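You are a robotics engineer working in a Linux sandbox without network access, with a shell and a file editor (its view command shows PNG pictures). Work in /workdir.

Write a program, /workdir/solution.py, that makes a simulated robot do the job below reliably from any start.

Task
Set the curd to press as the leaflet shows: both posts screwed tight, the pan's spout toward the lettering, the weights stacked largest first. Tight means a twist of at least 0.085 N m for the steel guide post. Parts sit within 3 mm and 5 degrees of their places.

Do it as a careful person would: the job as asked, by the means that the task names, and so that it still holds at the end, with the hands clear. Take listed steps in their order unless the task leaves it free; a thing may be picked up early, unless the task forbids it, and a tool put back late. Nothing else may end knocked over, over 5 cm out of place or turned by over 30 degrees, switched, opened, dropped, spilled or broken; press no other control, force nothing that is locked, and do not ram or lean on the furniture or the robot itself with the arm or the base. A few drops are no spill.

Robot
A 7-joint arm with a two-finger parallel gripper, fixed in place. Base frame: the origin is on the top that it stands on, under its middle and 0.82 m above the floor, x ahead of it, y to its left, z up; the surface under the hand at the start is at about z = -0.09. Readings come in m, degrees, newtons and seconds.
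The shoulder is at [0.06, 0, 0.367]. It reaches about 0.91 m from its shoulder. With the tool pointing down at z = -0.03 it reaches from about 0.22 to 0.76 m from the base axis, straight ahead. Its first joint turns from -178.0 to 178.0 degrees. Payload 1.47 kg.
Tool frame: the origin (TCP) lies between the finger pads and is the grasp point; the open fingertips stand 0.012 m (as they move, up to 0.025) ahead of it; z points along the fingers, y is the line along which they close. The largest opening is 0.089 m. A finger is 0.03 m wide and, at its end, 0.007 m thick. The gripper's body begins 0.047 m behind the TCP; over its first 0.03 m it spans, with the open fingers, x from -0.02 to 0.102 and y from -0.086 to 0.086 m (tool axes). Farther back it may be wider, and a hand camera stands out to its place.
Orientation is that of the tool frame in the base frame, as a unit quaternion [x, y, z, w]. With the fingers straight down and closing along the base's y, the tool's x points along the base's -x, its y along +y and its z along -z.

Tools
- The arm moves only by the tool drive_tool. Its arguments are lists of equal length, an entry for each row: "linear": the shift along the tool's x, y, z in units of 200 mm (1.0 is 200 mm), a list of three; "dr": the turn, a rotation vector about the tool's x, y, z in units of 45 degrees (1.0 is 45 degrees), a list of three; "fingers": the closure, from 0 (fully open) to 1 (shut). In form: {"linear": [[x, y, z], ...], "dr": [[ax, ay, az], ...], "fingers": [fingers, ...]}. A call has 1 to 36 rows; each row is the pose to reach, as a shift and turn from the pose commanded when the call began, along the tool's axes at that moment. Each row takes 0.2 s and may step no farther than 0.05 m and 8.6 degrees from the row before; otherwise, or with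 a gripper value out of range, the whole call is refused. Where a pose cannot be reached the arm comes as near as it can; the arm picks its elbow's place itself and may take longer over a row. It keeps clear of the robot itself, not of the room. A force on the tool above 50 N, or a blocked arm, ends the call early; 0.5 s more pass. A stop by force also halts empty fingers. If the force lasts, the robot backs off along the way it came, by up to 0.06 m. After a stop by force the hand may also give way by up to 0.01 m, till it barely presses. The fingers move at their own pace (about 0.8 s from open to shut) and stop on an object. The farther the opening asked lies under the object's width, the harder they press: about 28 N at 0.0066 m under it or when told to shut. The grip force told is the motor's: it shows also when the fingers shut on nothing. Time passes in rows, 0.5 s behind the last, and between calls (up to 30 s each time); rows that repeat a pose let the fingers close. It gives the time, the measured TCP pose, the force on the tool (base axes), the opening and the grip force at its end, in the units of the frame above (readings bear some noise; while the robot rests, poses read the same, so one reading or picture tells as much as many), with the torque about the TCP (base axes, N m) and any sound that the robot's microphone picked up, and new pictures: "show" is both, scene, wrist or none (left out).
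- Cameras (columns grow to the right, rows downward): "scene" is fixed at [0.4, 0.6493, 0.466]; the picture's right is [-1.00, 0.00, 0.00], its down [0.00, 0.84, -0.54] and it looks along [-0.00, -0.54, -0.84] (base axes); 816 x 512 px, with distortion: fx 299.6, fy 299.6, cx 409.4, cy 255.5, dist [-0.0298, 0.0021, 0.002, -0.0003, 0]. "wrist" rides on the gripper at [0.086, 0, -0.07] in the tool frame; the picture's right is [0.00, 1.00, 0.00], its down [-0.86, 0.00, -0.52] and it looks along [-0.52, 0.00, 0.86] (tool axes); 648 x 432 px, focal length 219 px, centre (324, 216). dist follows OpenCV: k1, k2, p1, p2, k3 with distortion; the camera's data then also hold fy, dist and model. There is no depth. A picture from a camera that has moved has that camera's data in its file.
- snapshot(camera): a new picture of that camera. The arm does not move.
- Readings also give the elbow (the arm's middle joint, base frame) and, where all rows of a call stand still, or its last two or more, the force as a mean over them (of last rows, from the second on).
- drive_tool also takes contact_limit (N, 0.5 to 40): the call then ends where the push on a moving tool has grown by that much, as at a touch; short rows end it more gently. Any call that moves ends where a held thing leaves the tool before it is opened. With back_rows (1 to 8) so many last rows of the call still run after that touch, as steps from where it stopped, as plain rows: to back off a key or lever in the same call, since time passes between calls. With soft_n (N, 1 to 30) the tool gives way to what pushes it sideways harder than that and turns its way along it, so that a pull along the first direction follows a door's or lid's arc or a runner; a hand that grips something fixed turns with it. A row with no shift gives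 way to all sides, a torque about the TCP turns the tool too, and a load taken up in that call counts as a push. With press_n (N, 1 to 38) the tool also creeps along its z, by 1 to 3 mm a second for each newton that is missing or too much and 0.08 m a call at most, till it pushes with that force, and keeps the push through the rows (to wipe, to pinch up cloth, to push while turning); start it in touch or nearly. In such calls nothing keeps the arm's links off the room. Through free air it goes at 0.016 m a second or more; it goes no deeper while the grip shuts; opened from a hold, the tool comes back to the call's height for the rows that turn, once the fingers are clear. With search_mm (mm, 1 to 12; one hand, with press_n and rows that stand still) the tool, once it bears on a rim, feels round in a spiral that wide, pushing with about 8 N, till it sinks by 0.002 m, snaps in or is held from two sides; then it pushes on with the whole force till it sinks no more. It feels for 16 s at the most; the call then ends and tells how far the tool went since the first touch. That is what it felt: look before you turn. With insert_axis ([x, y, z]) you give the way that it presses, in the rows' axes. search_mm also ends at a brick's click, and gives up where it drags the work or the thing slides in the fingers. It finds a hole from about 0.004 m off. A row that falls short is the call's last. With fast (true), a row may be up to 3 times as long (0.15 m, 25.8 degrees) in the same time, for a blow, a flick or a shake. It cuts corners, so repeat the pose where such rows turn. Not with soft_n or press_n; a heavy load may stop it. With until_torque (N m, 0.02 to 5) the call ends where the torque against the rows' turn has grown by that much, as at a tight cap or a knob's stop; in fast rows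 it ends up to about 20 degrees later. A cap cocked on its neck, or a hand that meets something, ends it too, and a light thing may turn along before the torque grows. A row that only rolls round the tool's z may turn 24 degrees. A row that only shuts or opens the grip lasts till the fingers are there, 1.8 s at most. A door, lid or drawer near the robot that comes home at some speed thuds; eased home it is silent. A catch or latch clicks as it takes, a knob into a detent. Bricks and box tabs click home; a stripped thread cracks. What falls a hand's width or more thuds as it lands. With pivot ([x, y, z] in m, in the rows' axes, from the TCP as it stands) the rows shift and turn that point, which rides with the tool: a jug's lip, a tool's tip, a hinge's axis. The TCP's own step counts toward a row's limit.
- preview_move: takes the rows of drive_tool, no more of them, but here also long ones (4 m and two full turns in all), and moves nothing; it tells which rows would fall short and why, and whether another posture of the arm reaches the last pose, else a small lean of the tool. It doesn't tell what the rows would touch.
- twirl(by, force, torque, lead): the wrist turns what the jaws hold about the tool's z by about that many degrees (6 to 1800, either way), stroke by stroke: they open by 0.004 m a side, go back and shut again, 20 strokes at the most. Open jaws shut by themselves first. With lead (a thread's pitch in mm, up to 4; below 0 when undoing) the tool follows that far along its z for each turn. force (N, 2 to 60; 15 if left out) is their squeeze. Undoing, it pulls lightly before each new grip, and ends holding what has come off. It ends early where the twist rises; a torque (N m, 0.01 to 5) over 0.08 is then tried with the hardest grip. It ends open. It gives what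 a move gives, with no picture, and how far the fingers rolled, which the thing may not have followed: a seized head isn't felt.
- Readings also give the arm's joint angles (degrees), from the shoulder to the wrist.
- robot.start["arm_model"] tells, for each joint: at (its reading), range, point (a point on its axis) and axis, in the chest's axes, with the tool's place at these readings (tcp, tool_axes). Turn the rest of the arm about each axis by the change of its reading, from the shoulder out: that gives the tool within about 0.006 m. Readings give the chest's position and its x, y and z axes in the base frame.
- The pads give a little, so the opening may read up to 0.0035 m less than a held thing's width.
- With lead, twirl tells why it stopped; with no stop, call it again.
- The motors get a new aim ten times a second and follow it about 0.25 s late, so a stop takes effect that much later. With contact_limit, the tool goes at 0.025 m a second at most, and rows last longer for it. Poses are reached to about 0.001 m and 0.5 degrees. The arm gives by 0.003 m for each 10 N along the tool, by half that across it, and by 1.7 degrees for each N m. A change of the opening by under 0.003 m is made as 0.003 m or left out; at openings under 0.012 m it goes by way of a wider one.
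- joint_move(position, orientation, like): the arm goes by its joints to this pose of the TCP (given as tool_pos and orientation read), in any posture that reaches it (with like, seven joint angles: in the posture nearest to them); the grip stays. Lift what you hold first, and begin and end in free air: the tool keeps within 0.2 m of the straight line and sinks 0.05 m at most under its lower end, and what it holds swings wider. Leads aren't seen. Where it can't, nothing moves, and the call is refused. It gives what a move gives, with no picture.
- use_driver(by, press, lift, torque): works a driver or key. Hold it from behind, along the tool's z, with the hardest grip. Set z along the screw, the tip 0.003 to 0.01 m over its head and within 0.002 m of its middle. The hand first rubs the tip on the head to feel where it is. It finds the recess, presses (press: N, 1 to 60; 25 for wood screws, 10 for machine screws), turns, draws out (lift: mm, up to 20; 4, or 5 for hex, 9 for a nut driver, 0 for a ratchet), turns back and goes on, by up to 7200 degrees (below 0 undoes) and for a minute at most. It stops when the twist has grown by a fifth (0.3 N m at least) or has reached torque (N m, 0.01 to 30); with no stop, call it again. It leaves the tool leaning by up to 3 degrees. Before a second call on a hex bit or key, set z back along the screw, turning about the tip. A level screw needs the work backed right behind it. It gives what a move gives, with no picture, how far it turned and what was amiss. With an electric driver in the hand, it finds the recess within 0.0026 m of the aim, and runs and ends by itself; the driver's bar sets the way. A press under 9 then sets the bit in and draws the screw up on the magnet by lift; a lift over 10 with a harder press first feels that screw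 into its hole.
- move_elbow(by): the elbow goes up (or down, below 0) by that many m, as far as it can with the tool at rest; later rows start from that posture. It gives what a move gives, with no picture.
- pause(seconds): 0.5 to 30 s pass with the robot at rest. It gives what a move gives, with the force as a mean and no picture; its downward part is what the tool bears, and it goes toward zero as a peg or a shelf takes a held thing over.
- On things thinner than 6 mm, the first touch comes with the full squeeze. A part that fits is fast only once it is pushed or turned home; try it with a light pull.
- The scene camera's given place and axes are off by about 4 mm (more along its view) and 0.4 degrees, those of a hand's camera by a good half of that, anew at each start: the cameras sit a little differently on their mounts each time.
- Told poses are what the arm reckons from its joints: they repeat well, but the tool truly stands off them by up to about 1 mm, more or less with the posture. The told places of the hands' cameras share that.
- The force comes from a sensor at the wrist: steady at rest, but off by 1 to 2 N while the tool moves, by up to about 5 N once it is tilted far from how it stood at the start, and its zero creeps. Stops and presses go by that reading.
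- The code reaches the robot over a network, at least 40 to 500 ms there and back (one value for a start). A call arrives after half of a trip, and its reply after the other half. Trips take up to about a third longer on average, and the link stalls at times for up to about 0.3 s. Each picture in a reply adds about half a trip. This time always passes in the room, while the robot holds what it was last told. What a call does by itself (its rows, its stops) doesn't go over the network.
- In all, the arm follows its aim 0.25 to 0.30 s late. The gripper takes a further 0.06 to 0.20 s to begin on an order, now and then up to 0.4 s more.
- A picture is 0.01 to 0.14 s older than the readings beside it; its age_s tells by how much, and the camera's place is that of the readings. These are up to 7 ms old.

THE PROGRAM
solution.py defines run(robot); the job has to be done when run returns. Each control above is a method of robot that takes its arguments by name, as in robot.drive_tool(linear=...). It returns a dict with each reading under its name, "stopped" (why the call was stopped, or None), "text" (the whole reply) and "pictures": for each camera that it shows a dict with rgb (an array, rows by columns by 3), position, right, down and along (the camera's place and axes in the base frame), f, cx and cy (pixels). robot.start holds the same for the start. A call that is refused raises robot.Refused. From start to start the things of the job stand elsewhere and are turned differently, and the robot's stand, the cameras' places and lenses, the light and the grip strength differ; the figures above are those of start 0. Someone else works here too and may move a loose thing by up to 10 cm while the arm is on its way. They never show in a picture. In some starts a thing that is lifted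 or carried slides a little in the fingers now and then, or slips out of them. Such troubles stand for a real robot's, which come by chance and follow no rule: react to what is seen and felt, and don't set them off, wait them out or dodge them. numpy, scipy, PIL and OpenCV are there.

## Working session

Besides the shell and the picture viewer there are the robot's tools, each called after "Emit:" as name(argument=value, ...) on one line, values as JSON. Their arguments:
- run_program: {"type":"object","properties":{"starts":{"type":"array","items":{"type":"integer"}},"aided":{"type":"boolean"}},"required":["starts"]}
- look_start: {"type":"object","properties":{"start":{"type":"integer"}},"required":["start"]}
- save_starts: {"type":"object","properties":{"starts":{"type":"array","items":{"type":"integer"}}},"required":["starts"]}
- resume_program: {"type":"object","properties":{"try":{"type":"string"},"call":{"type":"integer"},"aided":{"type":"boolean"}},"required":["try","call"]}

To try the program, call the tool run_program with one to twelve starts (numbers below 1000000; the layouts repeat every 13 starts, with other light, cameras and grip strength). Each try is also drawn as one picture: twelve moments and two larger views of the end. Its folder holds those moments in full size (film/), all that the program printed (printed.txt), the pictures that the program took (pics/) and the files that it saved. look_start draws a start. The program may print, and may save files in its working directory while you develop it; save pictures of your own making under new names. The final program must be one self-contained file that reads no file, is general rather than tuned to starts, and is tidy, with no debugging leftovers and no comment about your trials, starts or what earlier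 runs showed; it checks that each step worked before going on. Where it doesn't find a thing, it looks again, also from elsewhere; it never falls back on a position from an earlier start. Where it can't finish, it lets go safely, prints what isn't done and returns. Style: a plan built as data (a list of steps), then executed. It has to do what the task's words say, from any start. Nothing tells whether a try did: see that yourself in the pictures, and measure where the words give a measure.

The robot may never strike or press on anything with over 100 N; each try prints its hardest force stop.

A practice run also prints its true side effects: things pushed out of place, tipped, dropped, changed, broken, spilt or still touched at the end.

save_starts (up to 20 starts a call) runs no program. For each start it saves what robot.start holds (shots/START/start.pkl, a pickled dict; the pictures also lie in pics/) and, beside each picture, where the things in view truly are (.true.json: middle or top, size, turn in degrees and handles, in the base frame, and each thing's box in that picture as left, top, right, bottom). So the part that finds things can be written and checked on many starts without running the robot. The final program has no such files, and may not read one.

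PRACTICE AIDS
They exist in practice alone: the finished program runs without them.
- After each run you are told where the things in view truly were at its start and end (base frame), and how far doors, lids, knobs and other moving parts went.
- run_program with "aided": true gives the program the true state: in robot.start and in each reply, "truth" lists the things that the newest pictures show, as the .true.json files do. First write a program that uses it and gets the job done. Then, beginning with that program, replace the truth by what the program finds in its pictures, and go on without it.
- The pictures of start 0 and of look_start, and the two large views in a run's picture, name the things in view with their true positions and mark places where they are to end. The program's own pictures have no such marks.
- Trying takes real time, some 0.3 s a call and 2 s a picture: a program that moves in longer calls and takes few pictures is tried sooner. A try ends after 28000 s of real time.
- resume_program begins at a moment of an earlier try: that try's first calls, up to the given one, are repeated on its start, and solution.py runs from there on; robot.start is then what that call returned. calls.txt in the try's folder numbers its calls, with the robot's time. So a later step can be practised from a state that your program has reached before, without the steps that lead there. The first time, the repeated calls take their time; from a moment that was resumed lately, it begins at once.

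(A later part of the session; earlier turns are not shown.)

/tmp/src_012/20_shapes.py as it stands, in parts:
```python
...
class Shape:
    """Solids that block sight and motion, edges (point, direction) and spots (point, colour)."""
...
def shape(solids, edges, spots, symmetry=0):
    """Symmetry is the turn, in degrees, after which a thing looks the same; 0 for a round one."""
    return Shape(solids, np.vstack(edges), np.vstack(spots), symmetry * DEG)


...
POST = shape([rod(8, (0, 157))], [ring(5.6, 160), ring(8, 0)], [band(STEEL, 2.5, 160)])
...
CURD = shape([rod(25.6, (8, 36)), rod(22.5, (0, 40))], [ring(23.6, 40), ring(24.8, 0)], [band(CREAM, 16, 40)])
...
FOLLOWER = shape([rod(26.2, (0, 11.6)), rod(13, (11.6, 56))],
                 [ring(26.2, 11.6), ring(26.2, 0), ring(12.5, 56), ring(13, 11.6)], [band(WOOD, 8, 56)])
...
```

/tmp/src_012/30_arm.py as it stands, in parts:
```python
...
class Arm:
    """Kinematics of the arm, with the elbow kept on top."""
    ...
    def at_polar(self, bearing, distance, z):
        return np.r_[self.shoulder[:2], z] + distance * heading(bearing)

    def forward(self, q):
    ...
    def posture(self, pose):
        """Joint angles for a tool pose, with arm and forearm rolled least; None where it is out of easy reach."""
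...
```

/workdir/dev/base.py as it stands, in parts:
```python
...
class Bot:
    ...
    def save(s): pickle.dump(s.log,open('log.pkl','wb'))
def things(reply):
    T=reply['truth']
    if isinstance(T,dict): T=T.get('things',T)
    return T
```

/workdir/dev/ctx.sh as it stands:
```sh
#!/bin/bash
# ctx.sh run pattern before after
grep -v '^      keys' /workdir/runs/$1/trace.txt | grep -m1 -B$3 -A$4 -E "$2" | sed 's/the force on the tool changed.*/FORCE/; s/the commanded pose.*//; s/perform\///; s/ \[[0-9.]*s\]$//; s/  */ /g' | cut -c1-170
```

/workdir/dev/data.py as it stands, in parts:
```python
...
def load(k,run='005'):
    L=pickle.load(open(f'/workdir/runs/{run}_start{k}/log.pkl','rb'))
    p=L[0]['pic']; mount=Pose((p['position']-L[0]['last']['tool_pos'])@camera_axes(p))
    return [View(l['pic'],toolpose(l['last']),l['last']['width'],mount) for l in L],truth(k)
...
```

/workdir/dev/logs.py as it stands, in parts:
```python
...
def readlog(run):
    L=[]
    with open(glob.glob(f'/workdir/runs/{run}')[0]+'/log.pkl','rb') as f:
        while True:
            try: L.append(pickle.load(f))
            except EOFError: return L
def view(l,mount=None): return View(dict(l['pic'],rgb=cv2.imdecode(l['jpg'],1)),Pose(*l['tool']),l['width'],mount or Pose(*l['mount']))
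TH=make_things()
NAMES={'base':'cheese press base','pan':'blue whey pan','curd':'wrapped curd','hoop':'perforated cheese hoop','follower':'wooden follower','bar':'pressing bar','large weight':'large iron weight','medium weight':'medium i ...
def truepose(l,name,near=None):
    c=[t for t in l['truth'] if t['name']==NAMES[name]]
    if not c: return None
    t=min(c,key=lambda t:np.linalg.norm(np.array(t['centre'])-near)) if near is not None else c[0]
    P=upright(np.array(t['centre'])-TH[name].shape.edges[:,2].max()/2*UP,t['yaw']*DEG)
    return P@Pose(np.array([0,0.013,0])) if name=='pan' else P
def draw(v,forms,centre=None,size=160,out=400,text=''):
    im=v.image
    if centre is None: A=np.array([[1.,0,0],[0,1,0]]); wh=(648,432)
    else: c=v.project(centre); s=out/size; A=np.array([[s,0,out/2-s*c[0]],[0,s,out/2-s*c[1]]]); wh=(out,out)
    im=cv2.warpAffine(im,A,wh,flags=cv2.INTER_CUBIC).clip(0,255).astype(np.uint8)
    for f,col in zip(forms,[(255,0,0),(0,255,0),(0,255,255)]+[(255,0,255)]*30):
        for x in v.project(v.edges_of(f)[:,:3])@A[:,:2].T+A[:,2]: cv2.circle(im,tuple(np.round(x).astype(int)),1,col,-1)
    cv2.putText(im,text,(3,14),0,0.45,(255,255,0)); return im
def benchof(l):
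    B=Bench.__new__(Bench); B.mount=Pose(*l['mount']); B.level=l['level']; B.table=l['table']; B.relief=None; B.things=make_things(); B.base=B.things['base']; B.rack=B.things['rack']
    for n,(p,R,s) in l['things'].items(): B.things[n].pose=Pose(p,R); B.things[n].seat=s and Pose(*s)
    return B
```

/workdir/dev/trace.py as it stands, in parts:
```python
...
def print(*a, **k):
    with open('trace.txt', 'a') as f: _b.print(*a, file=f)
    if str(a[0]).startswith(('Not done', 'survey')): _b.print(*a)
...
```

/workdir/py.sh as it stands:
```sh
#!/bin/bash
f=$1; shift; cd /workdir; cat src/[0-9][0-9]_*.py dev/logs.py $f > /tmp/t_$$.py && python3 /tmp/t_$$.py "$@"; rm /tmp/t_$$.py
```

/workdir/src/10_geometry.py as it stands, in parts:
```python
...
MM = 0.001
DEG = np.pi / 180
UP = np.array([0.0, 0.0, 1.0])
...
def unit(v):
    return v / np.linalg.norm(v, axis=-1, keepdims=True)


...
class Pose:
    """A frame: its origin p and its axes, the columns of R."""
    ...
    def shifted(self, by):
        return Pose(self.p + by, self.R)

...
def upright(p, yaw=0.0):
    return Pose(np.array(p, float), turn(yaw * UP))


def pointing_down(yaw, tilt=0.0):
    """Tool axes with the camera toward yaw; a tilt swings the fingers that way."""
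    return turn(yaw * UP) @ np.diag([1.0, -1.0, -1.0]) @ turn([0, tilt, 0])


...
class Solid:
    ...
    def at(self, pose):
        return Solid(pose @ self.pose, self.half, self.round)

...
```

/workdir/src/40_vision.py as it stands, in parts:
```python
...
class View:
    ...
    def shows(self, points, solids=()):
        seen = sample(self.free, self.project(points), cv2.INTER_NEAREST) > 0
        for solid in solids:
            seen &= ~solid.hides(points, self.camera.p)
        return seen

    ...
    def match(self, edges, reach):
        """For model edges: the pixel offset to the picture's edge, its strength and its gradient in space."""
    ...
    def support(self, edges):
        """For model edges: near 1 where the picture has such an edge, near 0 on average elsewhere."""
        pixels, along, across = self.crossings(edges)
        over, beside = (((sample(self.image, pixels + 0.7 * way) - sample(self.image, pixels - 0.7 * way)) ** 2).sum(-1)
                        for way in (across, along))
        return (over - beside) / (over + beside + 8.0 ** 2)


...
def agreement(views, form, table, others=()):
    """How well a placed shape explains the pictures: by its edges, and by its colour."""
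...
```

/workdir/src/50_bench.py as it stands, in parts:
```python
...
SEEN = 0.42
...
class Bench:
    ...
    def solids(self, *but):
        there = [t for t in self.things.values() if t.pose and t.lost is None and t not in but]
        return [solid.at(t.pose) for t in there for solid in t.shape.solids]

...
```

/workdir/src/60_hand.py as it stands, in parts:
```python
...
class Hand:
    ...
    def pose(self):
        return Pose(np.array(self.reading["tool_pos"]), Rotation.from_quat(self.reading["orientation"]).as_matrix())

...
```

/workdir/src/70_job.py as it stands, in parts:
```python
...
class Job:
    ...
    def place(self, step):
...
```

Emit:
run_program(starts=[15,21,22,23,25,26,27,28], aided=true)

```text
start 15: the program ran to its end; ended at 773 s after 350 calls; force stops 0; side effects: none; picture: runs/013_start15/film.png
truly, at the start (base frame, m): cheese press base middle [0.524, 0.24, -0.07], turned 142.0 degrees; blue whey pan middle [0.753, 0.35, -0.079], turned -136.0 degrees; wrapped curd middle [0.487, 0.45, -0.066], turned 50.0 degrees; perforated cheese hoop middle [0.585, 0.383, -0.055], turned 129.0 degrees; wooden follower middle [0.681, 0.139, -0.062], turned 17.0 degrees; pressing bar middle [0.601, -0.052, -0.04], turned 46.0 degrees; large iron weight middle [0.36, 0.338, -0.076], turned -69.0 degrees; medium iron weight middle [0.298, 0.476, -0.079], turned 7.0 degrees; small iron weight middle [0.743, 0.025, -0.079], turned -3.0 degrees; steel guide post middle [0.23, 0.313, -0.002], turned 147.0 degrees; steel guide post middle [0.179, 0.346, -0.002], turned 147.0 degrees; drilled post rest middle [0.204, 0.329, -0.072], turned 147.0 degrees; curd stand middle [0.431, 0.448, -0.087], turned 103.0 degrees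; leaflet middle [0.342, 0.06, 0.043], turned 135.0 degrees
truly, at the end (base frame, m): cheese press base middle [0.524, 0.239, -0.07], turned 142.0 degrees; blue whey pan middle [0.532, 0.249, -0.058], turned 142.0 degrees; perforated cheese hoop middle [0.524, 0.24, -0.03], turned 92.0 degrees; wooden follower middle [0.525, 0.24, 0.008], turned 9.0 degrees; pressing bar middle [0.524, 0.239, 0.086], turned 142.0 degrees; large iron weight middle [0.524, 0.238, 0.066], turned -94.0 degrees; medium iron weight middle [0.524, 0.239, 0.091], turned -46.0 degrees; small iron weight middle [0.524, 0.239, 0.114], turned 18.0 degrees; steel guide post middle [0.591, 0.187, 0.017], turned 170.0 degrees; steel guide post middle [0.457, 0.292, 0.017], turned 115.0 degrees; leaflet middle [0.342, 0.06, 0.043], turned 135.0 degrees; curd stand middle [0.431, 0.448, -0.087], turned 103.0 degrees; drilled post rest middle [0.204, 0.329, -0.072], turned 147.0 degrees

start 21: the program ran to its end; ended at 862 s after 378 calls; force stops 0; side effects: none; picture: runs/013_start21/film.png
truly, at the start (base frame, m): cheese press base middle [0.564, -0.07, -0.07], turned 85.0 degrees; blue whey pan middle [0.576, -0.351, -0.079], turned -14.0 degrees; wrapped curd middle [0.628, 0.254, -0.07], turned -125.0 degrees; perforated cheese hoop middle [0.803, -0.09, -0.055], turned 113.0 degrees; wooden follower middle [0.751, 0.003, -0.062], turned -134.0 degrees; pressing bar middle [0.444, -0.315, -0.04], turned -75.0 degrees; large iron weight middle [0.313, 0.256, -0.076], turned 79.0 degrees; medium iron weight middle [0.457, 0.116, -0.079], turned 111.0 degrees; small iron weight middle [0.755, -0.369, -0.079], turned -57.0 degrees; steel guide post middle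 [0.497, 0.201, -0.002], turned 93.0 degrees; steel guide post middle [0.493, 0.261, -0.002], turned 93.0 degrees; leaflet middle [0.279, -0.016, 0.043], turned 91.0 degrees; curd stand middle [0.623, 0.135, -0.087], turned 90.0 degrees
truly, at the end (base frame, m): cheese press base middle [0.565, -0.07, -0.07], turned 85.0 degrees; blue whey pan middle [0.578, -0.071, -0.058], turned 85.0 degrees; perforated cheese hoop middle [0.565, -0.07, -0.03], turned 63.0 degrees; wooden follower middle [0.566, -0.069, 0.008], turned 176.0 degrees; pressing bar middle [0.565, -0.071, 0.086], turned -95.0 degrees; large iron weight middle [0.565, -0.071, 0.066], turned -1.0 degrees; medium iron weight middle [0.565, -0.071, 0.091], turned 76.0 degrees; small iron weight middle [0.566, -0.071, 0.114], turned -29.0 degrees; steel guide post middle [0.557, -0.155, 0.017], turned 11.0 degrees; steel guide post middle [0.572, 0.014, 0.017], turned 59.0 degrees; leaflet middle [0.279, -0.016, 0.043], turned 91.0 degrees; curd stand middle [0.623, 0.135, -0.087], turned 90.0 degrees; drilled post rest middle [0.495, 0.231, -0.072], turned 93.0 degrees

start 22: the program ran to its end; ended at 696 s after 274 calls; force stops 0; side effects: none; picture: runs/013_start22/film.png
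truly, at the start (base frame, m): cheese press base middle [0.487, 0.322, -0.07], turned 148.0 degrees; blue whey pan middle [0.658, 0.208, -0.079], turned 142.0 degrees; wrapped curd middle [0.445, 0.605, -0.07], turned -7.0 degrees; perforated cheese hoop middle [0.656, 0.378, -0.055], turned 149.0 degrees; wooden follower middle [0.604, 0.459, -0.062], turned -122.0 degrees; pressing bar middle [0.631, 0.065, -0.04], turned 135.0 degrees; large iron weight middle [0.318, 0.407, -0.076], turned 128.0 degrees; medium iron weight middle [0.129, 0.419, -0.079], turned 125.0 degrees; small iron weight middle [0.72, 0.129, -0.079], turned 140.0 degrees; steel guide post middle [0.281, 0.542, -0.002], turned 136.0 degrees; steel guide post middle [0.238, 0.584, -0.002], turned 136.0 degrees; drilled post rest middle [0.26, 0.563, -0.072], turned 136.0 degrees; curd stand middle [0.38, 0.501, -0.087], turned 135.0 degrees; leaflet middle [0.299, 0.21, 0.043], turned 135.0 degrees
truly, at the end (base frame, m): cheese press base middle [0.487, 0.322, -0.07], turned 149.0 degrees; blue whey pan middle [0.494, 0.333, -0.058], turned 149.0 degrees; wrapped curd middle [0.488, 0.322, -0.039], turned -99.0 degrees; perforated cheese hoop middle [0.487, 0.322, -0.03], turned 118.0 degrees; wooden follower middle [0.599, 0.445, -0.062], turned -122.0 degrees; pressing bar middle [0.631, 0.065, -0.04], turned 135.0 degrees; large iron weight middle [0.318, 0.407, -0.076], turned 128.0 degrees; medium iron weight middle [0.129, 0.419, -0.079], turned 125.0 degrees; small iron weight middle [0.72, 0.129, -0.079], turned 140.0 degrees; steel guide post middle [0.56, 0.277, 0.017], turned 63.0 degrees; steel guide post middle [0.415, 0.366, 0.017], turned 128.0 degrees; curd stand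 middle [0.38, 0.501, -0.087], turned 135.0 degrees; drilled post rest middle [0.26, 0.563, -0.072], turned 136.0 degrees; leaflet middle [0.299, 0.21, 0.043], turned 135.0 degrees
Not done: place follower, place bar, place large weight, place medium weight, place small weight

start 23: the program ran to its end; ended at 810 s after 360 calls; force stops 0; side effects: none; picture: runs/013_start23/film.png
truly, at the start (base frame, m): cheese press base middle [0.516, 0.288, -0.07], turned 134.0 degrees; blue whey pan middle [0.713, 0.185, -0.079], turned 106.0 degrees; wrapped curd middle [0.267, 0.562, -0.07], turned 39.0 degrees; perforated cheese hoop middle [0.671, 0.447, -0.055], turned -159.0 degrees; wooden follower middle [0.351, 0.373, -0.062], turned -118.0 degrees; pressing bar middle [0.643, 0.034, -0.04], turned 141.0 degrees; large iron weight middle [0.565, 0.494, -0.076], turned 46.0 degrees; medium iron weight middle [0.462, 0.605, -0.079], turned 117.0 degrees; small iron weight middle [0.746, 0.031, -0.079], turned -43.0 degrees; steel guide post middle [0.205, 0.4, -0.002], turned 166.0 degrees; steel guide post middle [0.147, 0.414, -0.002], turned 166.0 degrees; drilled post rest middle [0.176, 0.407, -0.072], turned 166.0 degrees; curd stand middle [0.416, 0.465, -0.087], turned 135.0 degrees
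truly, at the end (base frame, m): cheese press base middle [0.516, 0.288, -0.07], turned 134.0 degrees; blue whey pan middle [0.525, 0.296, -0.058], turned 134.0 degrees; perforated cheese hoop middle [0.516, 0.288, -0.03], turned 170.0 degrees; wooden follower middle [0.516, 0.288, 0.008], turned -164.0 degrees; pressing bar middle [0.515, 0.289, 0.086], turned 134.0 degrees; large iron weight middle [0.515, 0.288, 0.066], turned 15.0 degrees; medium iron weight middle [0.537, 0.662, -0.079], turned 117.0 degrees; small iron weight middle [0.746, 0.031, -0.079], turned -43.0 degrees; steel guide post middle [0.575, 0.227, 0.017], turned -176.0 degrees; steel guide post middle [0.456, 0.349, 0.017], turned 146.0 degrees; curd stand middle [0.416, 0.465, -0.087], turned 135.0 degrees; drilled post rest middle [0.176, 0.407, -0.072], turned 166.0 degrees
Not done: place medium weight, place small weight

start 25: the program ran to its end; ended at 910 s after 360 calls; force stops 0; side effects: none; picture: runs/013_start25/film.png
truly, at the start (base frame, m): cheese press base middle [0.476, -0.026, 0.02], turned 145.0 degrees; blue whey pan middle [0.211, 0.028, 0.011], turned 144.0 degrees; wrapped curd middle [0.389, -0.343, 0.026], turned -173.0 degrees; perforated cheese hoop middle [0.238, -0.208, 0.035], turned -169.0 degrees; wooden follower middle [0.43, -0.17, 0.028], turned -71.0 degrees; pressing bar middle [0.345, 0.207, 0.05], turned -121.0 degrees; large iron weight middle [0.506, -0.402, 0.014], turned 36.0 degrees; medium iron weight middle [0.575, -0.166, 0.011], turned -118.0 degrees; small iron weight middle [0.262, 0.285, 0.011], turned 8.0 degrees; steel guide post middle [0.677, -0.205, 0.088], turned -27.0 degrees; steel guide post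 middle [0.731, -0.233, 0.088], turned -27.0 degrees; curd stand middle [0.413, -0.309, 0.003], turned -56.0 degrees; leaflet middle [0.641, 0.102, 0.133], turned -45.0 degrees; drilled post rest middle [0.704, -0.219, 0.018], turned -27.0 degrees
truly, at the end (base frame, m): cheese press base middle [0.476, -0.026, 0.02], turned 145.0 degrees; blue whey pan middle [0.484, -0.016, 0.032], turned 145.0 degrees; perforated cheese hoop middle [0.476, -0.026, 0.06], turned 171.0 degrees; wooden follower middle [0.475, -0.027, 0.098], turned -34.0 degrees; pressing bar middle [0.477, -0.026, 0.176], turned -35.0 degrees; large iron weight middle [0.477, -0.026, 0.156], turned 39.0 degrees; medium iron weight middle [0.477, -0.026, 0.181], turned -93.0 degrees; small iron weight middle [0.477, -0.026, 0.204], turned 3.0 degrees; steel guide post middle [0.407, 0.023, 0.107], turned 7.0 degrees; steel guide post middle [0.545, -0.076, 0.107], turned -12.0 degrees; leaflet middle [0.641, 0.102, 0.133], turned -45.0 degrees; drilled post rest middle [0.704, -0.219, 0.018], turned -27.0 degrees; curd stand middle [0.413, -0.309, 0.003], turned -56.0 degrees

start 26: the program ran to its end; ended at 786 s after 338 calls; force stops 0; side effects: none; picture: runs/013_start26/film.png
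truly, at the start (base frame, m): cheese press base middle [0.492, 0.345, -0.07], turned 141.0 degrees; blue whey pan middle [0.73, 0.282, -0.079], turned 132.0 degrees; wrapped curd middle [0.333, 0.538, -0.07], turned -81.0 degrees; perforated cheese hoop middle [0.701, 0.425, -0.055], turned 120.0 degrees; wooden follower middle [0.555, 0.5, -0.062], turned -96.0 degrees; pressing bar middle [0.625, 0.116, -0.04], turned 136.0 degrees; large iron weight middle [0.296, 0.433, -0.076], turned -76.0 degrees; medium iron weight middle [0.338, 0.683, -0.079], turned 136.0 degrees; small iron weight middle [0.707, 0.136, -0.079], turned -29.0 degrees; steel guide post middle [0.188, 0.462, -0.002], turned 119.0 degrees; steel guide post middle [0.159, 0.514, -0.002], turned 119.0 degrees; leaflet middle [0.338, 0.162, 0.043], turned 133.0 degrees; curd stand middle [0.416, 0.536, -0.087], turned 135.0 degrees
truly, at the end (base frame, m): cheese press base middle [0.492, 0.345, -0.07], turned 141.0 degrees; blue whey pan middle [0.501, 0.354, -0.058], turned 140.0 degrees; perforated cheese hoop middle [0.493, 0.345, -0.03], turned 171.0 degrees; wooden follower middle [0.493, 0.346, 0.008], turned -150.0 degrees; pressing bar middle [0.493, 0.345, 0.086], turned 141.0 degrees; large iron weight middle [0.494, 0.345, 0.066], turned -70.0 degrees; medium iron weight middle [0.493, 0.345, 0.091], turned 97.0 degrees; small iron weight middle [0.493, 0.345, 0.114], turned -8.0 degrees; steel guide post middle [0.558, 0.291, 0.017], turned 66.0 degrees; steel guide post middle [0.426, 0.399, 0.017], turned 96.0 degrees; leaflet middle [0.338, 0.162, 0.043], turned 133.0 degrees; curd stand middle [0.416, 0.536, -0.087], turned 135.0 degrees

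start 27: the program ran to its end; ended at 799 s after 320 calls; force stops 0; side effects: none; picture: runs/013_start27/film.png
truly, at the start (base frame, m): cheese press base middle [0.524, 0.174, -0.07], turned 136.0 degrees; blue whey pan middle [0.771, 0.25, -0.079], turned 148.0 degrees; wrapped curd middle [0.48, 0.483, -0.07], turned -45.0 degrees; perforated cheese hoop middle [0.701, 0.374, -0.055], turned 77.0 degrees; wooden follower middle [0.708, 0.098, -0.062], turned 8.0 degrees; pressing bar middle [0.721, -0.059, -0.04], turned 128.0 degrees; large iron weight middle [0.208, 0.256, -0.076], turned 16.0 degrees; medium iron weight middle [0.426, 0.567, -0.079], turned -163.0 degrees; small iron weight middle [0.631, 0.27, -0.079], turned -115.0 degrees; steel guide post middle [0.341, 0.375, -0.002], turned 125.0 degrees; steel guide post middle [0.306, 0.424, -0.002], turned 125.0 degrees; leaflet middle [0.371, 0.031, 0.043], turned 137.0 degrees; curd stand middle [0.486, 0.395, -0.087], turned 135.0 degrees; drilled post rest middle [0.324, 0.399, -0.072], turned 125.0 degrees
truly, at the end (base frame, m): cheese press base middle [0.524, 0.174, -0.07], turned 136.0 degrees; blue whey pan middle [0.533, 0.183, -0.058], turned 136.0 degrees; perforated cheese hoop middle [0.524, 0.174, -0.03], turned 34.0 degrees; wooden follower middle [0.524, 0.174, 0.008], turned -6.0 degrees; pressing bar middle [0.525, 0.174, 0.086], turned 136.0 degrees; large iron weight middle [0.525, 0.173, 0.066], turned -118.0 degrees; medium iron weight middle [0.525, 0.174, 0.091], turned -132.0 degrees; small iron weight middle [0.525, 0.175, 0.114], turned -110.0 degrees; steel guide post middle [0.585, 0.115, 0.017], turned 53.0 degrees; steel guide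 post middle [0.463, 0.233, 0.017], turned 99.0 degrees; leaflet middle [0.371, 0.031, 0.043], turned 137.0 degrees; curd stand middle [0.486, 0.395, -0.087], turned 135.0 degrees; drilled post rest middle [0.324, 0.399, -0.072], turned 125.0 degrees

start 28: the program ran to its end; ended at 903 s after 401 calls; force stops 0; side effects: none; picture: runs/013_start28/film.png
truly, at the start (base frame, m): cheese press base middle [0.524, 0.24, -0.07], turned 142.0 degrees; blue whey pan middle [0.753, 0.35, -0.079], turned -136.0 degrees; wrapped curd middle [0.487, 0.45, -0.066], turned 50.0 degrees; perforated cheese hoop middle [0.585, 0.383, -0.055], turned 129.0 degrees; wooden follower middle [0.681, 0.139, -0.062], turned 17.0 degrees; pressing bar middle [0.601, -0.052, -0.04], turned 46.0 degrees; large iron weight middle [0.36, 0.338, -0.076], turned -69.0 degrees; medium iron weight middle [0.298, 0.476, -0.079], turned 7.0 degrees; small iron weight middle [0.743, 0.025, -0.079], turned -3.0 degrees; steel guide post middle [0.23, 0.313, -0.002], turned 147.0 degrees; steel guide post middle [0.179, 0.346, -0.002], turned 147.0 degrees; leaflet middle [0.342, 0.06, 0.043], turned 135.0 degrees; leaflet middle [0.707, -0.354, 0.043], turned 135.0 degrees
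truly, at the end (base frame, m): cheese press base middle [0.525, 0.24, -0.07], turned 142.0 degrees; blue whey pan middle [0.533, 0.25, -0.058], turned 142.0 degrees; perforated cheese hoop middle [0.524, 0.24, -0.03], turned 91.0 degrees; wooden follower middle [0.525, 0.24, 0.008], turned 5.0 degrees; pressing bar middle [0.525, 0.239, 0.086], turned 142.0 degrees; large iron weight middle [0.526, 0.239, 0.066], turned -62.0 degrees; medium iron weight middle [0.526, 0.239, 0.091], turned -50.0 degrees; small iron weight middle [0.525, 0.24, 0.114], turned 19.0 degrees; steel guide post middle [0.591, 0.187, 0.017], turned 115.0 degrees; steel guide post middle [0.458, 0.292, 0.017], turned 110.0 degrees; leaflet middle [0.342, 0.06, 0.043], turned 135.0 degrees; curd stand middle [0.431, 0.448, -0.087], turned 104.0 degrees; drilled post rest middle [0.204, 0.329, -0.072], turned 147.0 degrees
```

```bash
cd /workdir; cat > dev/sum.sh <<'EOF'
#!/bin/bash
# sum.sh RUNPREFIX : notable events
for d in /workdir/runs/$1*; do echo "== $(basename $d)"; grep -E "SLID|TROUBLE|NOT DONE|NOT SEEN|seek|MISSING|seated: .* False|lower: False|^place|^tighten|NONE|Error|INJECT|short" $d/trace.txt | grep -v "leaflet MISSING" | sed 's/ \[[0-9.]*s\]$//; s/  */ /g' | cut -c1-${2:-150} | uniq | head -${3:-14}; done
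EOF
chmod +x dev/sum.sh; dev/sum.sh 013
```

```text
== 013_start15
 166.8 twirl tighten/screw p [591.2 186.6 82.7] miss F [0.2, 0.3, -0.1] w 25.2 g 0.1 NOT OK short rolled 1080.0 Tz 0.0 
 306.9 twirl tighten/screw p [457.3 291.3 80.7] miss F [0.1, 0.5, -0.3] w 25.2 g 0.1 NOT OK short rolled 1090.0 Tz -0.01 
 best_grasp: pan r 0.780 NONE
 attempt: place pan try 1 NOT DONE t=385
place large weight: the fingers did not get round it
 attempt: place large weight try 1 NOT DONE t=628
== 013_start21
 165.6 twirl tighten/screw p [ 556.4 -155.2 82.5] miss F [-0.1, 0.5, 0.5] w 25.1 g 0.1 NOT OK short rolled 1100.0 Tz -0.01 
 308.8 twirl tighten/screw p [572. 14.2 82.6] miss F [0.0, 0.2, 0.1] w 25.1 g 0.2 NOT OK short rolled 1090.0 Tz 0.0 
 in_fingers: pan 0.85 hold [-0.6 46.5 41. ] [-0.4 -0. ] err [ 0.4 -0. 0. ] lean 0.5/1 yaw -0.3 SLID
 TROUBLE in drive_tool place/take: it slipped out of the fingers
place curd: it slipped out of the fingers
 attempt: place curd try 1 NOT DONE t=437
 seek: curd True 0.78 at [628.6 253.1 -88.9] loose False err [-0.4 1.1 1.1] lean 0.0/0
 search: curd MISSING
place curd: it is not where it was
 attempt: place curd try 2 NOT DONE t=465
 seek: curd True 0.70 at [627.9 252.7 -87.6] loose False err [-1.1 0.7 2.4] lean 0.1/0
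 in_fingers: curd 0.67 hold [-0.8 -0.2 36.8] [-0.3 -0.1] err [-1.5 -0.4 0.3] lean 0.1/0 SLID
 TROUBLE in drive_tool place/take: it slipped out of the fingers
place small weight: it slipped out of the fingers
== 013_start22
 182.8 twirl tighten/screw p [560. 277.9 80.3] miss F [-0.5, 0.1, -0.4] w 25.2 g 0.0 NOT OK short rolled 1090.0 Tz 0.0 
 328.8 twirl tighten/screw p [415.7 366.4 80.9] miss F [-0.5, 0.4, -0.2] w 25.2 g 0.1 NOT OK short rolled 1090.0 Tz 0.0 
 in_fingers: follower 0.76 hold [-2. 0.3 50.3] [ 6.3 -0.3] err [0.1 0.5 2.8] lean 1.2/0 SLID
 lower: False above 11.6
place follower: it does not come to rest
 attempt: place follower try 1 NOT DONE t=565
 lower: False above 11.7
place follower: it does not come to rest
 attempt: place follower try 2 NOT DONE t=579
 lower: False above 11.2
place follower: it does not come to rest
 attempt: place follower try 3 NOT DONE t=594
 lower: False above 11.6
place follower: it does not come to rest
== 013_start23
 161.7 twirl tighten/screw p [574.9 226.6 81.7] miss F [0.1, 0.0, 0.6] w 25.2 g 0.1 NOT OK short rolled 1090.0 Tz 0.01 
 301.1 twirl tighten/screw p [456.2 349. 81.6] miss F [0.1, 0.5, 0.7] w 25.2 g 0.1 NOT OK short rolled 1100.0 Tz 0.01 
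 TROUBLE in drive_tool insert/carry: it slipped out of the fingers
place pan: it slipped out of the fingers
 attempt: place pan try 1 NOT DONE t=368
 seek: pan True 0.44 at [701.6 182.8 -91.4] loose False err [-0.8 0.3 -1.4] lean 0.0/0 yaw 0.4
 best_grasp: medium weight r 0.817 NONE
place medium weight: there is no way to grasp it
 attempt: place medium weight try 1 NOT DONE t=690
 seek: medium weight True 0.81 at [537. 662.4 -89.7] loose False err [-0. 0.4 0.8] lean 0.0/0
 best_grasp: medium weight r 0.816 NONE
place medium weight: there is no way to grasp it
 attempt: place medium weight try 2 NOT DONE t=708
 seek: medium weight True 0.80 at [537.1 662.7 -89.8] loose False err [0.1 0.7 0.7] lean 0.0/0
== 013_start25
 189.8 twirl tighten/screw p [545.5 -75.7 169.5] miss F [-0.3, -0.3, 0.0] w 25.3 g 0.0 NOT OK short rolled 1090.0 Tz 0.0 
 341.3 twirl tighten/screw p [406.6 22.9 169.7] miss F [0.2, -0.5, 0.4] w 25.3 g 0.0 NOT OK short rolled 1050.0 Tz 0.0 
 in_fingers: pan 0.84 hold [-3.8 46.8 46.9] [37.3 0. ] err [-0.7 -0.1 -1. ] lean 18.6/19 yaw 0.3 SLID
 attempt: place pan try 1 NOT DONE t=439
 TROUBLE in drive_tool insert/carry: it slipped out of the fingers
place hoop: it slipped out of the fingers
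 attempt: place hoop try 1 NOT DONE t=572
 seek: hoop True 0.75 at [ 236.8 -209.2 -0.7] loose False err [-1.2 -0.2 -0.7] lean 0.0/0
 in_fingers: large weight 0.84 hold [-0.3 0.8 46.2] [-1.6 -0.1] err [-1. -0.5 -1.2] lean 0.7/0 SLID
== 013_start26
 172.8 twirl tighten/screw p [558.6 290.8 81.6] miss F [-0.2, 0.0, -0.2] w 25.1 g 0.0 NOT OK short rolled 1090.0 Tz 0.0 
 315.3 twirl tighten/screw p [426.6 398.8 82.1] miss F [-0.1, 0.4, -0.6] w 25.1 g 0.1 NOT OK short rolled 1090.0 Tz 0.02 
 in_fingers: curd 0.69 hold [-0.5 -0.3 39.6] [-0.8 -0.1] err [ 0. -0.3 0.9] lean 1.0/1 SLID
 in_fingers: bar 0.82 hold [ 2.3 -0.1 95.1] [-1.7 0. ] err [-0.2 0.4 1.5] lean 1.4/1 yaw -0.3 SLID
 TROUBLE in drive_tool place/take: it slipped out of the fingers
place large weight: it slipped out of the fingers
 attempt: place large weight try 1 NOT DONE t=620
 seek: large weight True 0.85 at [295.9 433.1 -89.2] loose False err [-0.1 0.1 0.8] lean 0.0/0
 in_fingers: large weight 0.73 hold [-0.7 -0.3 48.9] [1. 0.] err [-1.2 1.1 -0.7] lean 1.2/1 SLID
== 013_start27
 177.4 twirl tighten/screw p [584.8 114.5 82.1] miss F [0.4, 0.1, 0.0] w 25.6 g 0.0 NOT OK short rolled 1090.0 Tz 0.01 
 327.8 twirl tighten/screw p [462.4 232.8 81.4] miss F [-0.2, 0.1, 0.4] w 25.6 g 0.0 NOT OK short rolled 1100.0 Tz 0.02 
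 in_fingers: small weight 0.62 hold [-1. -0.5 30.6] [ 2.4 -0.1] err [-1. 0.1 -0.8] lean 2.5/0 SLID
== 013_start28
 103.9 drive insert/carry p [573.8 204.4 130.4] miss [-2.6 3.7 0.5] F [0.5, -0.1, 0.1] w 28.1 g 0.1 NOT OK short 
 TROUBLE in joint_move insert/carry: it slipped out of the fingers
place first post: it slipped out of the fingers
 attempt: place first post try 1 NOT DONE t=107
 seek: first post True 0.36 at [789.5 190.7 -80.9] loose False err [-10.1 6.3 1.1] lean 90.0/90
 234.0 twirl tighten/screw p [590.4 188. 79.7] miss F [0.0, 0.3, 0.0] w 25.1 g 0.0 NOT OK short rolled 1080.0 Tz -0.01 
 377.9 twirl tighten/screw p [456.7 292.2 81.1] miss F [0.2, 0.1, 0.1] w 25.5 g 0.0 NOT OK short rolled 1090.0 Tz 0.0 
 best_grasp: pan r 0.779 NONE
 attempt: place pan try 1 NOT DONE t=459
 search: follower MISSING
place follower: it is not where it was
 attempt: place follower try 1 NOT DONE t=611
 seek: follower True 0.57 at [812.1 137.6 -89.6] loose False err [-0.9 0.6 0.4] lean 0.0/0
 best_grasp: follower r 0.765 NONE
```

```bash
cd /workdir && sed -i 's/|INJECT|short"/|INJECT|[^l].* short $"/' dev/sum.sh; dev/ctx.sh 013_start22 "place follower: it does not come" 34 6; echo; dev/ctx.sh 013_start15 "place large weight: the" 10 8
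```

```text
 516.5 drive insert/lower p [486.4 322.4 40.9] miss [-0. 0.2 0.3] F [-0.1, 0.2, -0.4] w 60.4 g 27.4 
 519.3 drive insert/lower p [486.2 322.1 3.4] miss [-0.2 -0.1 0.2] F [-0.4, 0.3, -0.3] w 60.4 g 27.4 
 522.0 drive insert/lower p [486.2 321.9 -0.3] miss [-0.2 -0.3 5.3] F [-0.3, 0.1, 0.5] w 60.4 g 27.3 NOT OK stopped in row 10: FORCE
 lower: True above 0.1
 523.8 drive attempt/place p [486.2 321.9 -0.3] miss [0. 0. 0.] F [-0.3, 0.4, -0.2] w 72.4 g 0.1 
 525.4 drive place/withdraw p [485.8 322. 54.5] miss [-0.4 0.1 -0.4] F [-0.1, 0.5, -0.1] w 72.4 g 0.1 
 view 60
 follow_press: 0.87 err [-0.9 -0.5 -1.3] lean 0.0/0 yaw -0.4
 seated: hoop True seat [0.5 0.2 0.1] 0.90 err [-1.5 -0.3 -0.5] lean 0.0/0
 attempt: place hoop try 1 done t=525
 best_grasp: follower r 0.711 tilt 5 at [-0.7 -0.7 54.8] yaw 5
 529.8 drive take/reach_for p [486.2 322.3 54.7] miss [ 0. 0.4 -0.2] F [-0.2, 0.4, 0.0] w 46.4 g 0.1 
 531.5 drive take/reach_for p [486.1 322.3 105. ] miss [-0.1 0. 0.3] F [-0.5, 0.5, -0.4] w 46.4 g 0.0 
 533.6 joint take/reach_for p [602.7 457.3 104.2] miss [-0.3 0. -0.5] F [-0.4, 0.4, 0.2] w 46.4 g 0.1 
 536.4 drive take/reach_for p [602.7 457.4 55.7] miss [-0.3 0.1 0.4] F [-0.1, 0.5, 0.0] w 46.4 g 0.1 
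 view 61
 search: follower 0.59 err [-0.8 -0.3 -0.7] lean 0.0/0
 540.3 drive take/reach_for p [601.8 458. 3.9] miss [-0.7 0. -0.2] F [-0.3, 0.5, 0.0] w 46.4 g 0.0 
 view 62
 search: follower 0.51 err [-0.8 -0.8 -2.1] lean 0.0/0
 544.2 drive take/reach_for p [602.3 457.3 -37.3] miss [-0.2 -0.2 -0. ] F [-0.4, 0.4, -0.3] w 46.4 g 0.1 
 546.2 drive place/take p [602.2 457.3 -37.4] miss [-0.3 -0.2 -0.1] F [-0.5, 0.2, 0.0] w 25.7 g 28.3 
 549.0 drive place/take p [601.8 457.4 8.1] miss [-0.7 -0.1 0.4] F [-0.1, 0.5, -0.6] w 25.7 g 27.8 
 view 63
 in_fingers: follower 0.76 hold [-2. 0.3 50.3] [ 6.3 -0.3] err [0.1 0.5 2.8] lean 1.2/0 SLID
 552.3 drive put_down/carry p [596.9 443.4 -10.4] miss [-0.3 0.3 0.1] F [-0.3, 0.2, -0.8] w 25.7 g 27.7 
 view 64
 in_fingers: follower 0.62 hold [-1.9 0.3 50.3] [ 6.3 -0.3] err [0.5 0.8 2.4] lean 0.2/1
 555.4 drive place/put_down p [597.1 443.5 -32.8] miss [-0.1 0.4 -0.3] F [-0.3, 0.6, -0.4] w 25.7 g 28.1 
 557.0 drive put_down/lower p [596.8 443.4 -36.4] miss [-0.4 0.3 -0.2] F [-0.3, 0.3, -0.6] w 25.7 g 27.5 
 559.0 drive put_down/lower p [597.1 443.6 -37. ] miss [-0.1 0.5 8.3] F [-0.3, 0.3, 0.5] w 25.7 g 28.5 NOT OK stopped in row 6: FORCE
 560.6 drive put_down/lower p [596.9 443.3 -37. ] miss [-0.2 -0.3 8.5] F [-0.4, 0.4, 0.6] w 25.7 g 27.8 NOT OK stopped in row 4: FORCE
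 561.8 drive put_down/lower p [596.1 442.5 -28.9] miss [-0.8 -0.8 -0.1] F [-0.5, 0.9, -0.6] w 25.7 g 27.9 
 lower: False above 11.6
place follower: it does not come to rest
 564.8 drive attempt/back_off p [596.8 442.2 21.1] miss [-0.1 -1.1 -0.1] F [-0.3, 0.4, -0.6] w 25.7 g 27.8 
 attempt: place follower try 1 NOT DONE t=565
 567.4 drive put_down/carry p [597.3 442.8 -9.8] miss [ 0.1 -0.3 0.7] F [-0.1, 0.3, -0.5] w 25.7 g 28.2 
 view 65
 in_fingers: follower 0.69 hold [-1.9 0.3 50.2] [ 6.3 -0.3] err [1. 0.3 3.1] lean 0.3/1
 570.5 drive place/put_down p [597. 442.7 -32.5] miss [-0.2 -0.4 0.1] F [-0.5, 0.1, -0.4] w 25.7 g 27.9 

 609.5 drive take/reach_for p [523.4 238.5 187. ] miss [-0.2 -0.3 0.4] F [-0.2, 0.3, -0.6] w 79.2 g 0.0 
 610.4 drive take/reach_for p [522.8 238.2 191.3] miss [-0.6 -0.3 0.5] F [-0.1, 0.3, -0.7] w 79.2 g 0.0 
 612.4 joint take/reach_for p [358.8 338.2 191. ] miss [-0.7 0.3 0.2] F [-0.4, 0.1, -0.3] w 79.2 g 0.0 
 619.0 drive take/reach_for p [359.5 338. 40.6] miss [ 0. 0.1 -0.2] F [-0.4, 0.5, -0.4] w 79.2 g 0.0 
 view 85
 search: large weight 0.81 err [-0.5 -0.4 -0. ] lean 0.0/0
 622.4 drive take/reach_for p [359.2 337.6 -9.3] miss [-0.3 0. 0. ] F [-0.3, 0.0, -0.3] w 79.2 g 0.1 
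 view 86
 search: large weight 0.64 err [-0.5 -0.3 -0.2] lean 0.0/0
 625.7 drive take/reach_for p [358.9 337.5 -46.3] miss [-0.6 -0.2 3.2] F [0.0, 0.5, -0.1] w 79.2 g 0.0 NOT OK stopped in row 11: FORCE
place large weight: the fingers did not get round it
 628.5 drive attempt/back_off p [359.2 337.5 2.7] miss [ 0.3 0. -1. ] F [-0.2, 0.4, -0.4] w 79.2 g 0.0 
 attempt: place large weight try 1 NOT DONE t=628
 best_grasp: large weight r 0.451 tilt 0 at [ 0. 0. 40.7] yaw -33
 631.5 drive take/reach_for p [359.3 337.7 3.4] miss [ 0.4 0.2 -0.3] F [0.0, 0.4, -0.5] w 79.2 g 0.1 
 632.7 drive take/reach_for p [359.4 337.7 40.4] miss [-0.1 -0. -0.1] F [-0.3, 0.2, -0.2] w 79.2 g 0.1 
 view 87
 search: large weight 0.81 err [0.2 0.2 0.3] lean 0.0/0
 best_grasp: large weight r 0.493 tilt 0 at [ 0. 0. 40.7] yaw -7
```

View /workdir/runs/013_start22/film.png

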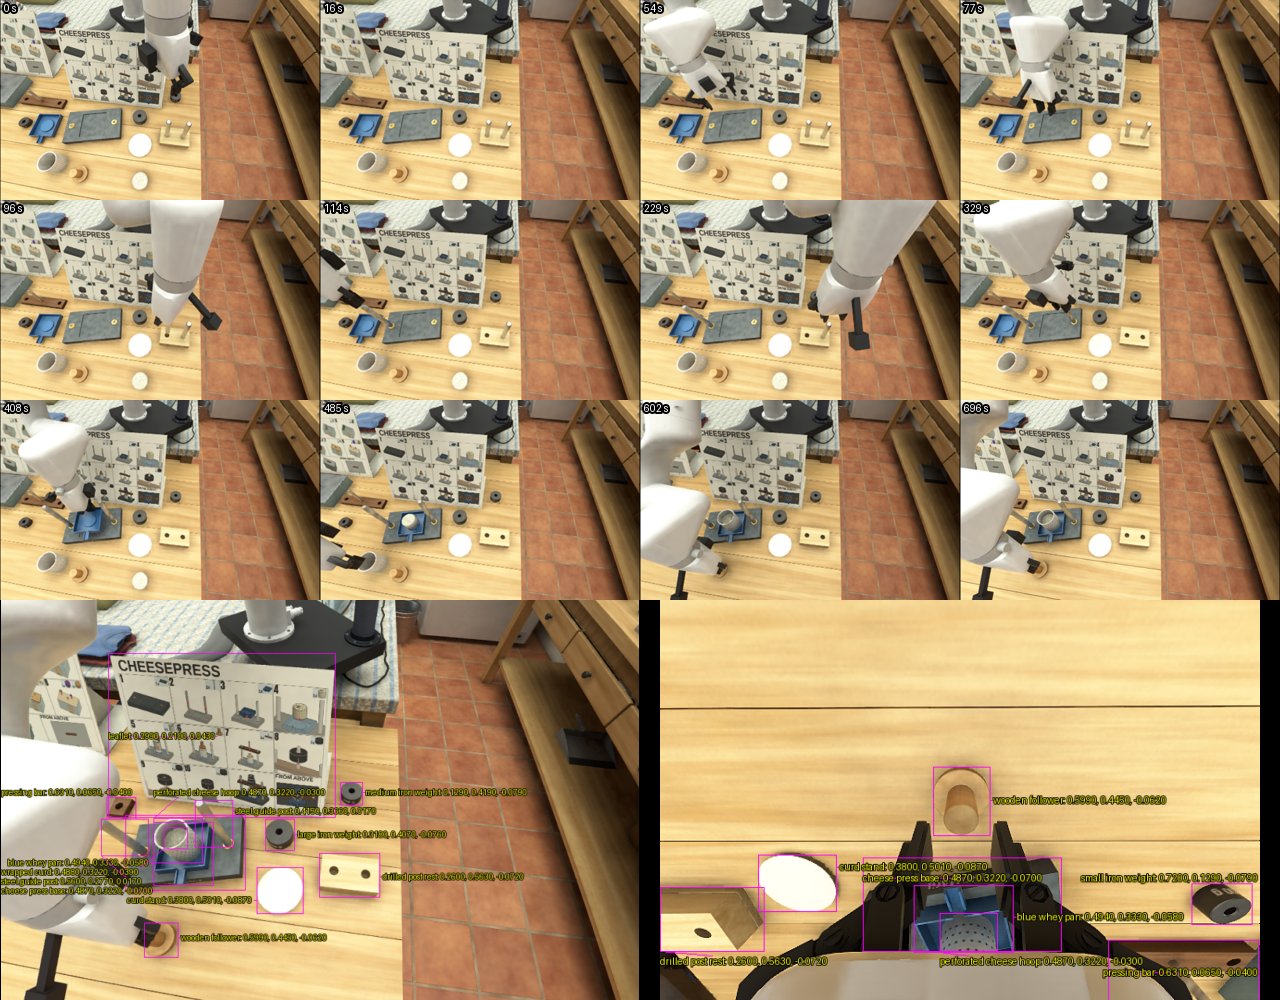

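```bash
cd /workdir && cat > /tmp/a.py <<'EOF'
ims=[]
for run,ids in (('013_start22',(62,63)),):
    L=readlog(run)
    for i in ids:
        l=L[i]; v=view(l); T=truepose(l,'follower'); 
        ims.append(draw(v,[],T.place([0,0,.025]),110,450)); ims.append(draw(v,[FOLLOWER.at(T)],T.place([0,0,.025]),110,450,'%.2f'%agreement([v],FOLLOWER.at(T),l['table'])[0]))
from PIL import Image
Image.fromarray(np.vstack([np.hstack(ims[:2]),np.hstack(ims[2:])])).save('/tmp/a.png')
S=pickle.load(open('/workdir/shots/10/start.pkl','rb')); A=Arm(S)
print(np.degrees(A.range))
for tilt in (0,16,28,36,45,54,60,68):
    out=[]
    for r in np.arange(0.65,0.9,0.002):
        q=A.posture(Pose(A.at_polar(0.9,r,-0.065),pointing_down(0.9,tilt*DEG)))
        if q is not None: out=[r,np.degrees(q)]
    print(tilt,out)
for q4 in (33,28,24,20,15,10,5):
    best=0
    for q2 in np.arange(60,118,1.):
        for q6 in np.arange(-60,100,1.):
            P=A.forward(np.radians([0,q2,0,q4,0,q6,0]))[0]
            if abs(P.p[2]+0.065)<0.003 and P.p[0]-A.shoulder[0]>best: best=P.p[0]-A.shoulder[0]; arg=(q2,q6,P.lean/DEG)
    print(q4,best,arg)
EOF
./py.sh /tmp/a.py
```

```text
[[-175.  175.]
 [-116.  118.]
 [-175.  175.]
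 [  -3.  181.]
 [-175.  175.]
 [ -95.  178.]
 [-175.  175.]]
0 [np.float64(0.6940000000000001), array([51.57, 89.87, -0.  , 35.18, -0.  , 54.95, -0.  ])]
16 [np.float64(0.7500000000000001), array([51.57, 93.29, -0.  , 34.08, -0.  , 36.63, -0.  ])]
28 [np.float64(0.7780000000000001), array([51.57, 96.12, -0.  , 34.88, -0.  , 21.  , -0.  ])]
36 [np.float64(0.7900000000000001), array([51.57, 99.16, -0.  , 34.12, -0.  , 10.72,  0.  ])]
45 [np.float64(0.7940000000000002), array([ 51.57, 102.5 ,  -0.  ,  34.27,  -0.  ,  -1.77,   0.  ])]
54 [np.float64(0.7880000000000001), array([ 51.57, 106.37,  -0.  ,  34.21,   0.  , -14.58,  -0.  ])]
60 [np.float64(0.7780000000000001), array([ 51.57, 109.18,  -0.  ,  34.14,   0.  , -23.32,  -0.  ])]
68 [np.float64(0.7560000000000001), array([ 51.57, 112.98,   0.  ,  34.5 ,   0.  , -35.48,  -0.  ])]
33 0.7955520531587067 (np.float64(103.0), np.float64(-1.0), np.float64(44.99834738656975))
28 0.7976649296699906 (np.float64(106.0), np.float64(0.0), np.float64(45.99834735534881))
24 0.798032236969085 (np.float64(107.0), np.float64(6.0), np.float64(42.99834734083101))
20 0.7987425329804213 (np.float64(109.0), np.float64(8.0), np.float64(42.99834732262))
15 0.7970821006315406 (np.float64(113.0), np.float64(6.0), np.float64(45.99834729909651))
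10 0.7944393127953376 (np.float64(115.0), np.float64(11.0), np.float64(43.998347287490745))
5 0.7881659267173468 (np.float64(116.0), np.float64(20.0), np.float64(38.99834728224645))
```

View /tmp/a.png

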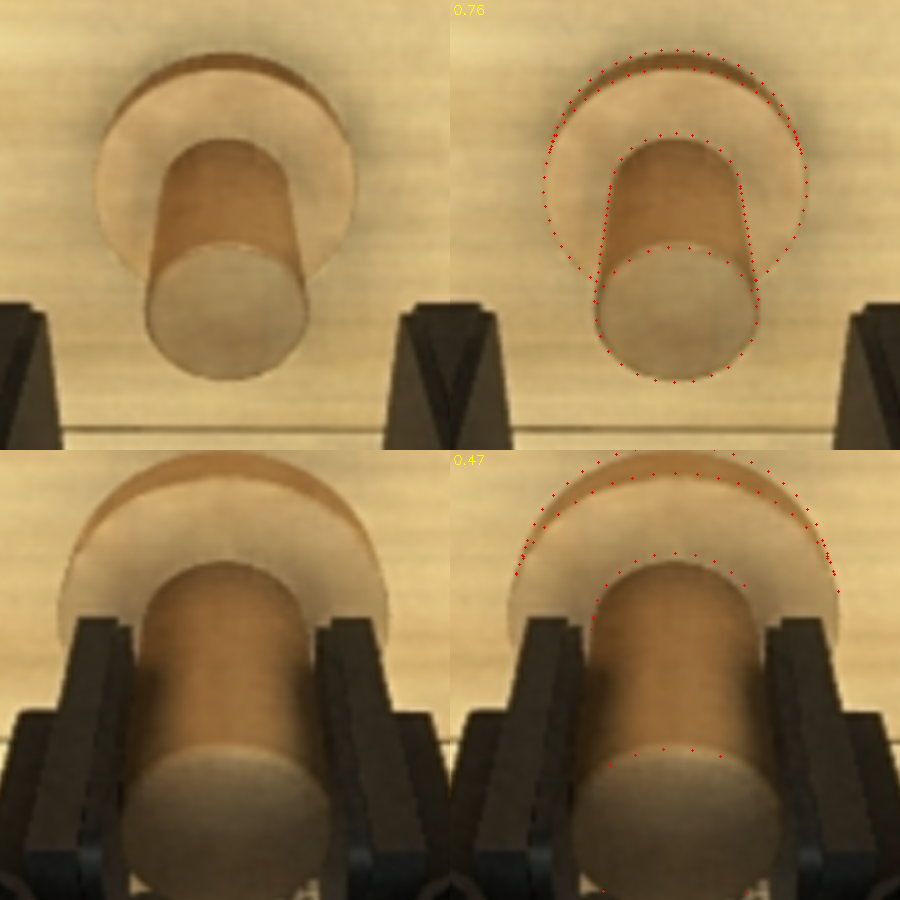

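```bash
cd /workdir && cat > dev/rings.py <<'EOF'
# refit (dr,dz) of every ring / level of each shape from logged views with truth
import collections
names=sys.argv[1].split(',')
D=collections.defaultdict(list)
for run in sorted(glob.glob('/workdir/runs/01[2-9]_*')):
    try: L=readlog(run.split('/')[-1])
    except Exception: continue
    for l in L:
        if not l['truth'] or not any(w in l['where'] for w in ('regard','reach_for','take','withdraw','check')): continue
        v=None
        for n in names:
            nm=[k for k in NAMES if k.startswith(n)][0]
            for t in l['truth']:
                if t['name']!=NAMES[nm] or t['tilt']>0: continue
                sh=TH[nm].shape; P=upright(np.array(t['centre'])-sh.edges[:,2].max()/2*UP,t['yaw']*DEG)
                if nm=='pan': P=P@Pose(np.array([0,0.013,0]))
                if np.linalg.norm(P.p-np.array(l['pic']['position']))>0.3: continue
                v=v or view(l); B=benchof(l)
                near=[x for x in B.things.values() if x.shape is sh and x.pose and np.linalg.norm(x.pose.p-P.p)<0.03]
                others=B.solids(B.things[nm] if sh is not POST else None,*near,*([B.things[l['held']]] if l['held'] else []))
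                if l['held'] and B.things[l['held']].shape is not sh: others+=B.things[l['held']].shape.at(v.tool@Pose(*l['hold'])).solids
                if l['held']==nm and sh is CURD: continue
                D[nm].append((v,P,others))
for nm,data in D.items():
    sh=TH[nm].shape; E0=sh.edges.copy()
    round_=not sh.symmetry
    key=np.round(np.c_[np.hypot(E0[:,0],E0[:,1])*round_,E0[:,2]]/MM,1); keys,gid=np.unique(key,axis=0,return_inverse=True); gid=gid.ravel()
    x=np.zeros(2*len(keys)); rad=unit(np.c_[E0[:,4],-E0[:,3],0*E0[:,0]]); rad*=np.sign((rad*E0[:,:3]).sum(1))[:,None]
    poses=[P for _,P,_ in data]
    for reach in (4,3,3,2,2):
        E=E0.copy(); E[:,:3]+=rad*x[2*gid][:,None]+UP*x[2*gid+1][:,None]; S=Shape(sh.solids,E,sh.spots,sh.symmetry)
        N=np.eye(len(x))/(3*MM)**2; b=-N@x; cnt=np.zeros(len(keys)); sup=np.zeros(len(keys))
        for k,(v,P0,others) in enumerate(data):
            P=poses[k]; F=S.at(P); m=v.shows(F.edges[:,:3],F.solids+others)
            if m.sum()<15: continue
            o,s,g=v.match(F.edges[m],reach); w=0.2*s/(1+(o/(0.25*reach+0.15))**2)**2
            J=np.zeros((m.sum(),len(x))); J[np.arange(m.sum()),2*gid[m]]=(g@P.R*rad[m]).sum(1); J[np.arange(m.sum()),2*gid[m]+1]=g[:,2]
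            A=g.T@(g*w[:,None])+np.eye(3)/(0.6*MM)**2; c=g.T@(w*o)-(P.p-P0.p)/(0.6*MM)**2; Bm=J.T@(g*w[:,None])
            N+=J.T@(J*w[:,None])-Bm@np.linalg.solve(A,Bm.T); b+=J.T@(w*o)-Bm@np.linalg.solve(A,c)
            poses[k]=P.shifted(np.linalg.solve(A,c)); np.add.at(cnt,gid[m],1); np.add.at(sup,gid[m],v.support(F.edges[m]))
        x+=np.linalg.solve(N,b)
    print(nm,len(data),'mean shift',np.mean([p.p-d[1].p for p,d in zip(poses,data)],0)/MM)
    for k,kk in enumerate(keys): print('   ',kk,'->',kk+x[2*k:2*k+2]/MM,'n',int(cnt[k]),'support %.2f'%(sup[k]/max(cnt[k],1)))
EOF
export OMP_NUM_THREADS=1; time (./py.sh dev/rings.py follower,curd > /tmp/r1.txt 2>&1 ; cat /tmp/r1.txt); free -m
```

```text
curd 362 mean shift [-0. -0.  0.]
    [23.6 40. ] -> [23.71 40.48] n 4195 support 0.74
    [24.8  0. ] -> [25.29  2.1 ] n 2757 support 0.67
follower 668 mean shift [-0.03  0.01  0.  ]
    [12.5 56. ] -> [12.65 55.69] n 4752 support 0.65
    [13.  11.6] -> [12.86 13.34] n 3247 support 0.88
    [26.2  0. ] -> [26.2  1.3] n 6313 support 0.79
    [26.2 11.6] -> [26.11 11.79] n 8716 support 0.73
               total        used        free      shared  buff/cache   available
Mem:            3984         363        2964          13         887        3620
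Swap:              0           0           0
real	0m23.471s
user	0m19.228s
sys	0m3.420s
```

```bash
cd /workdir && export OMP_NUM_THREADS=1; (./py.sh dev/rings.py hoop,large,medium > /tmp/r1.txt 2>&1 & ./py.sh dev/rings.py small,bar,pan > /tmp/r2.txt 2>&1; wait; ./py.sh dev/rings.py first > /tmp/r3.txt 2>&1; cat /tmp/r[123].txt)
```

```text
Still running in the background as job /tmp/bash_jobs.1000/c15ebd0a6051 (pid 4390).
```

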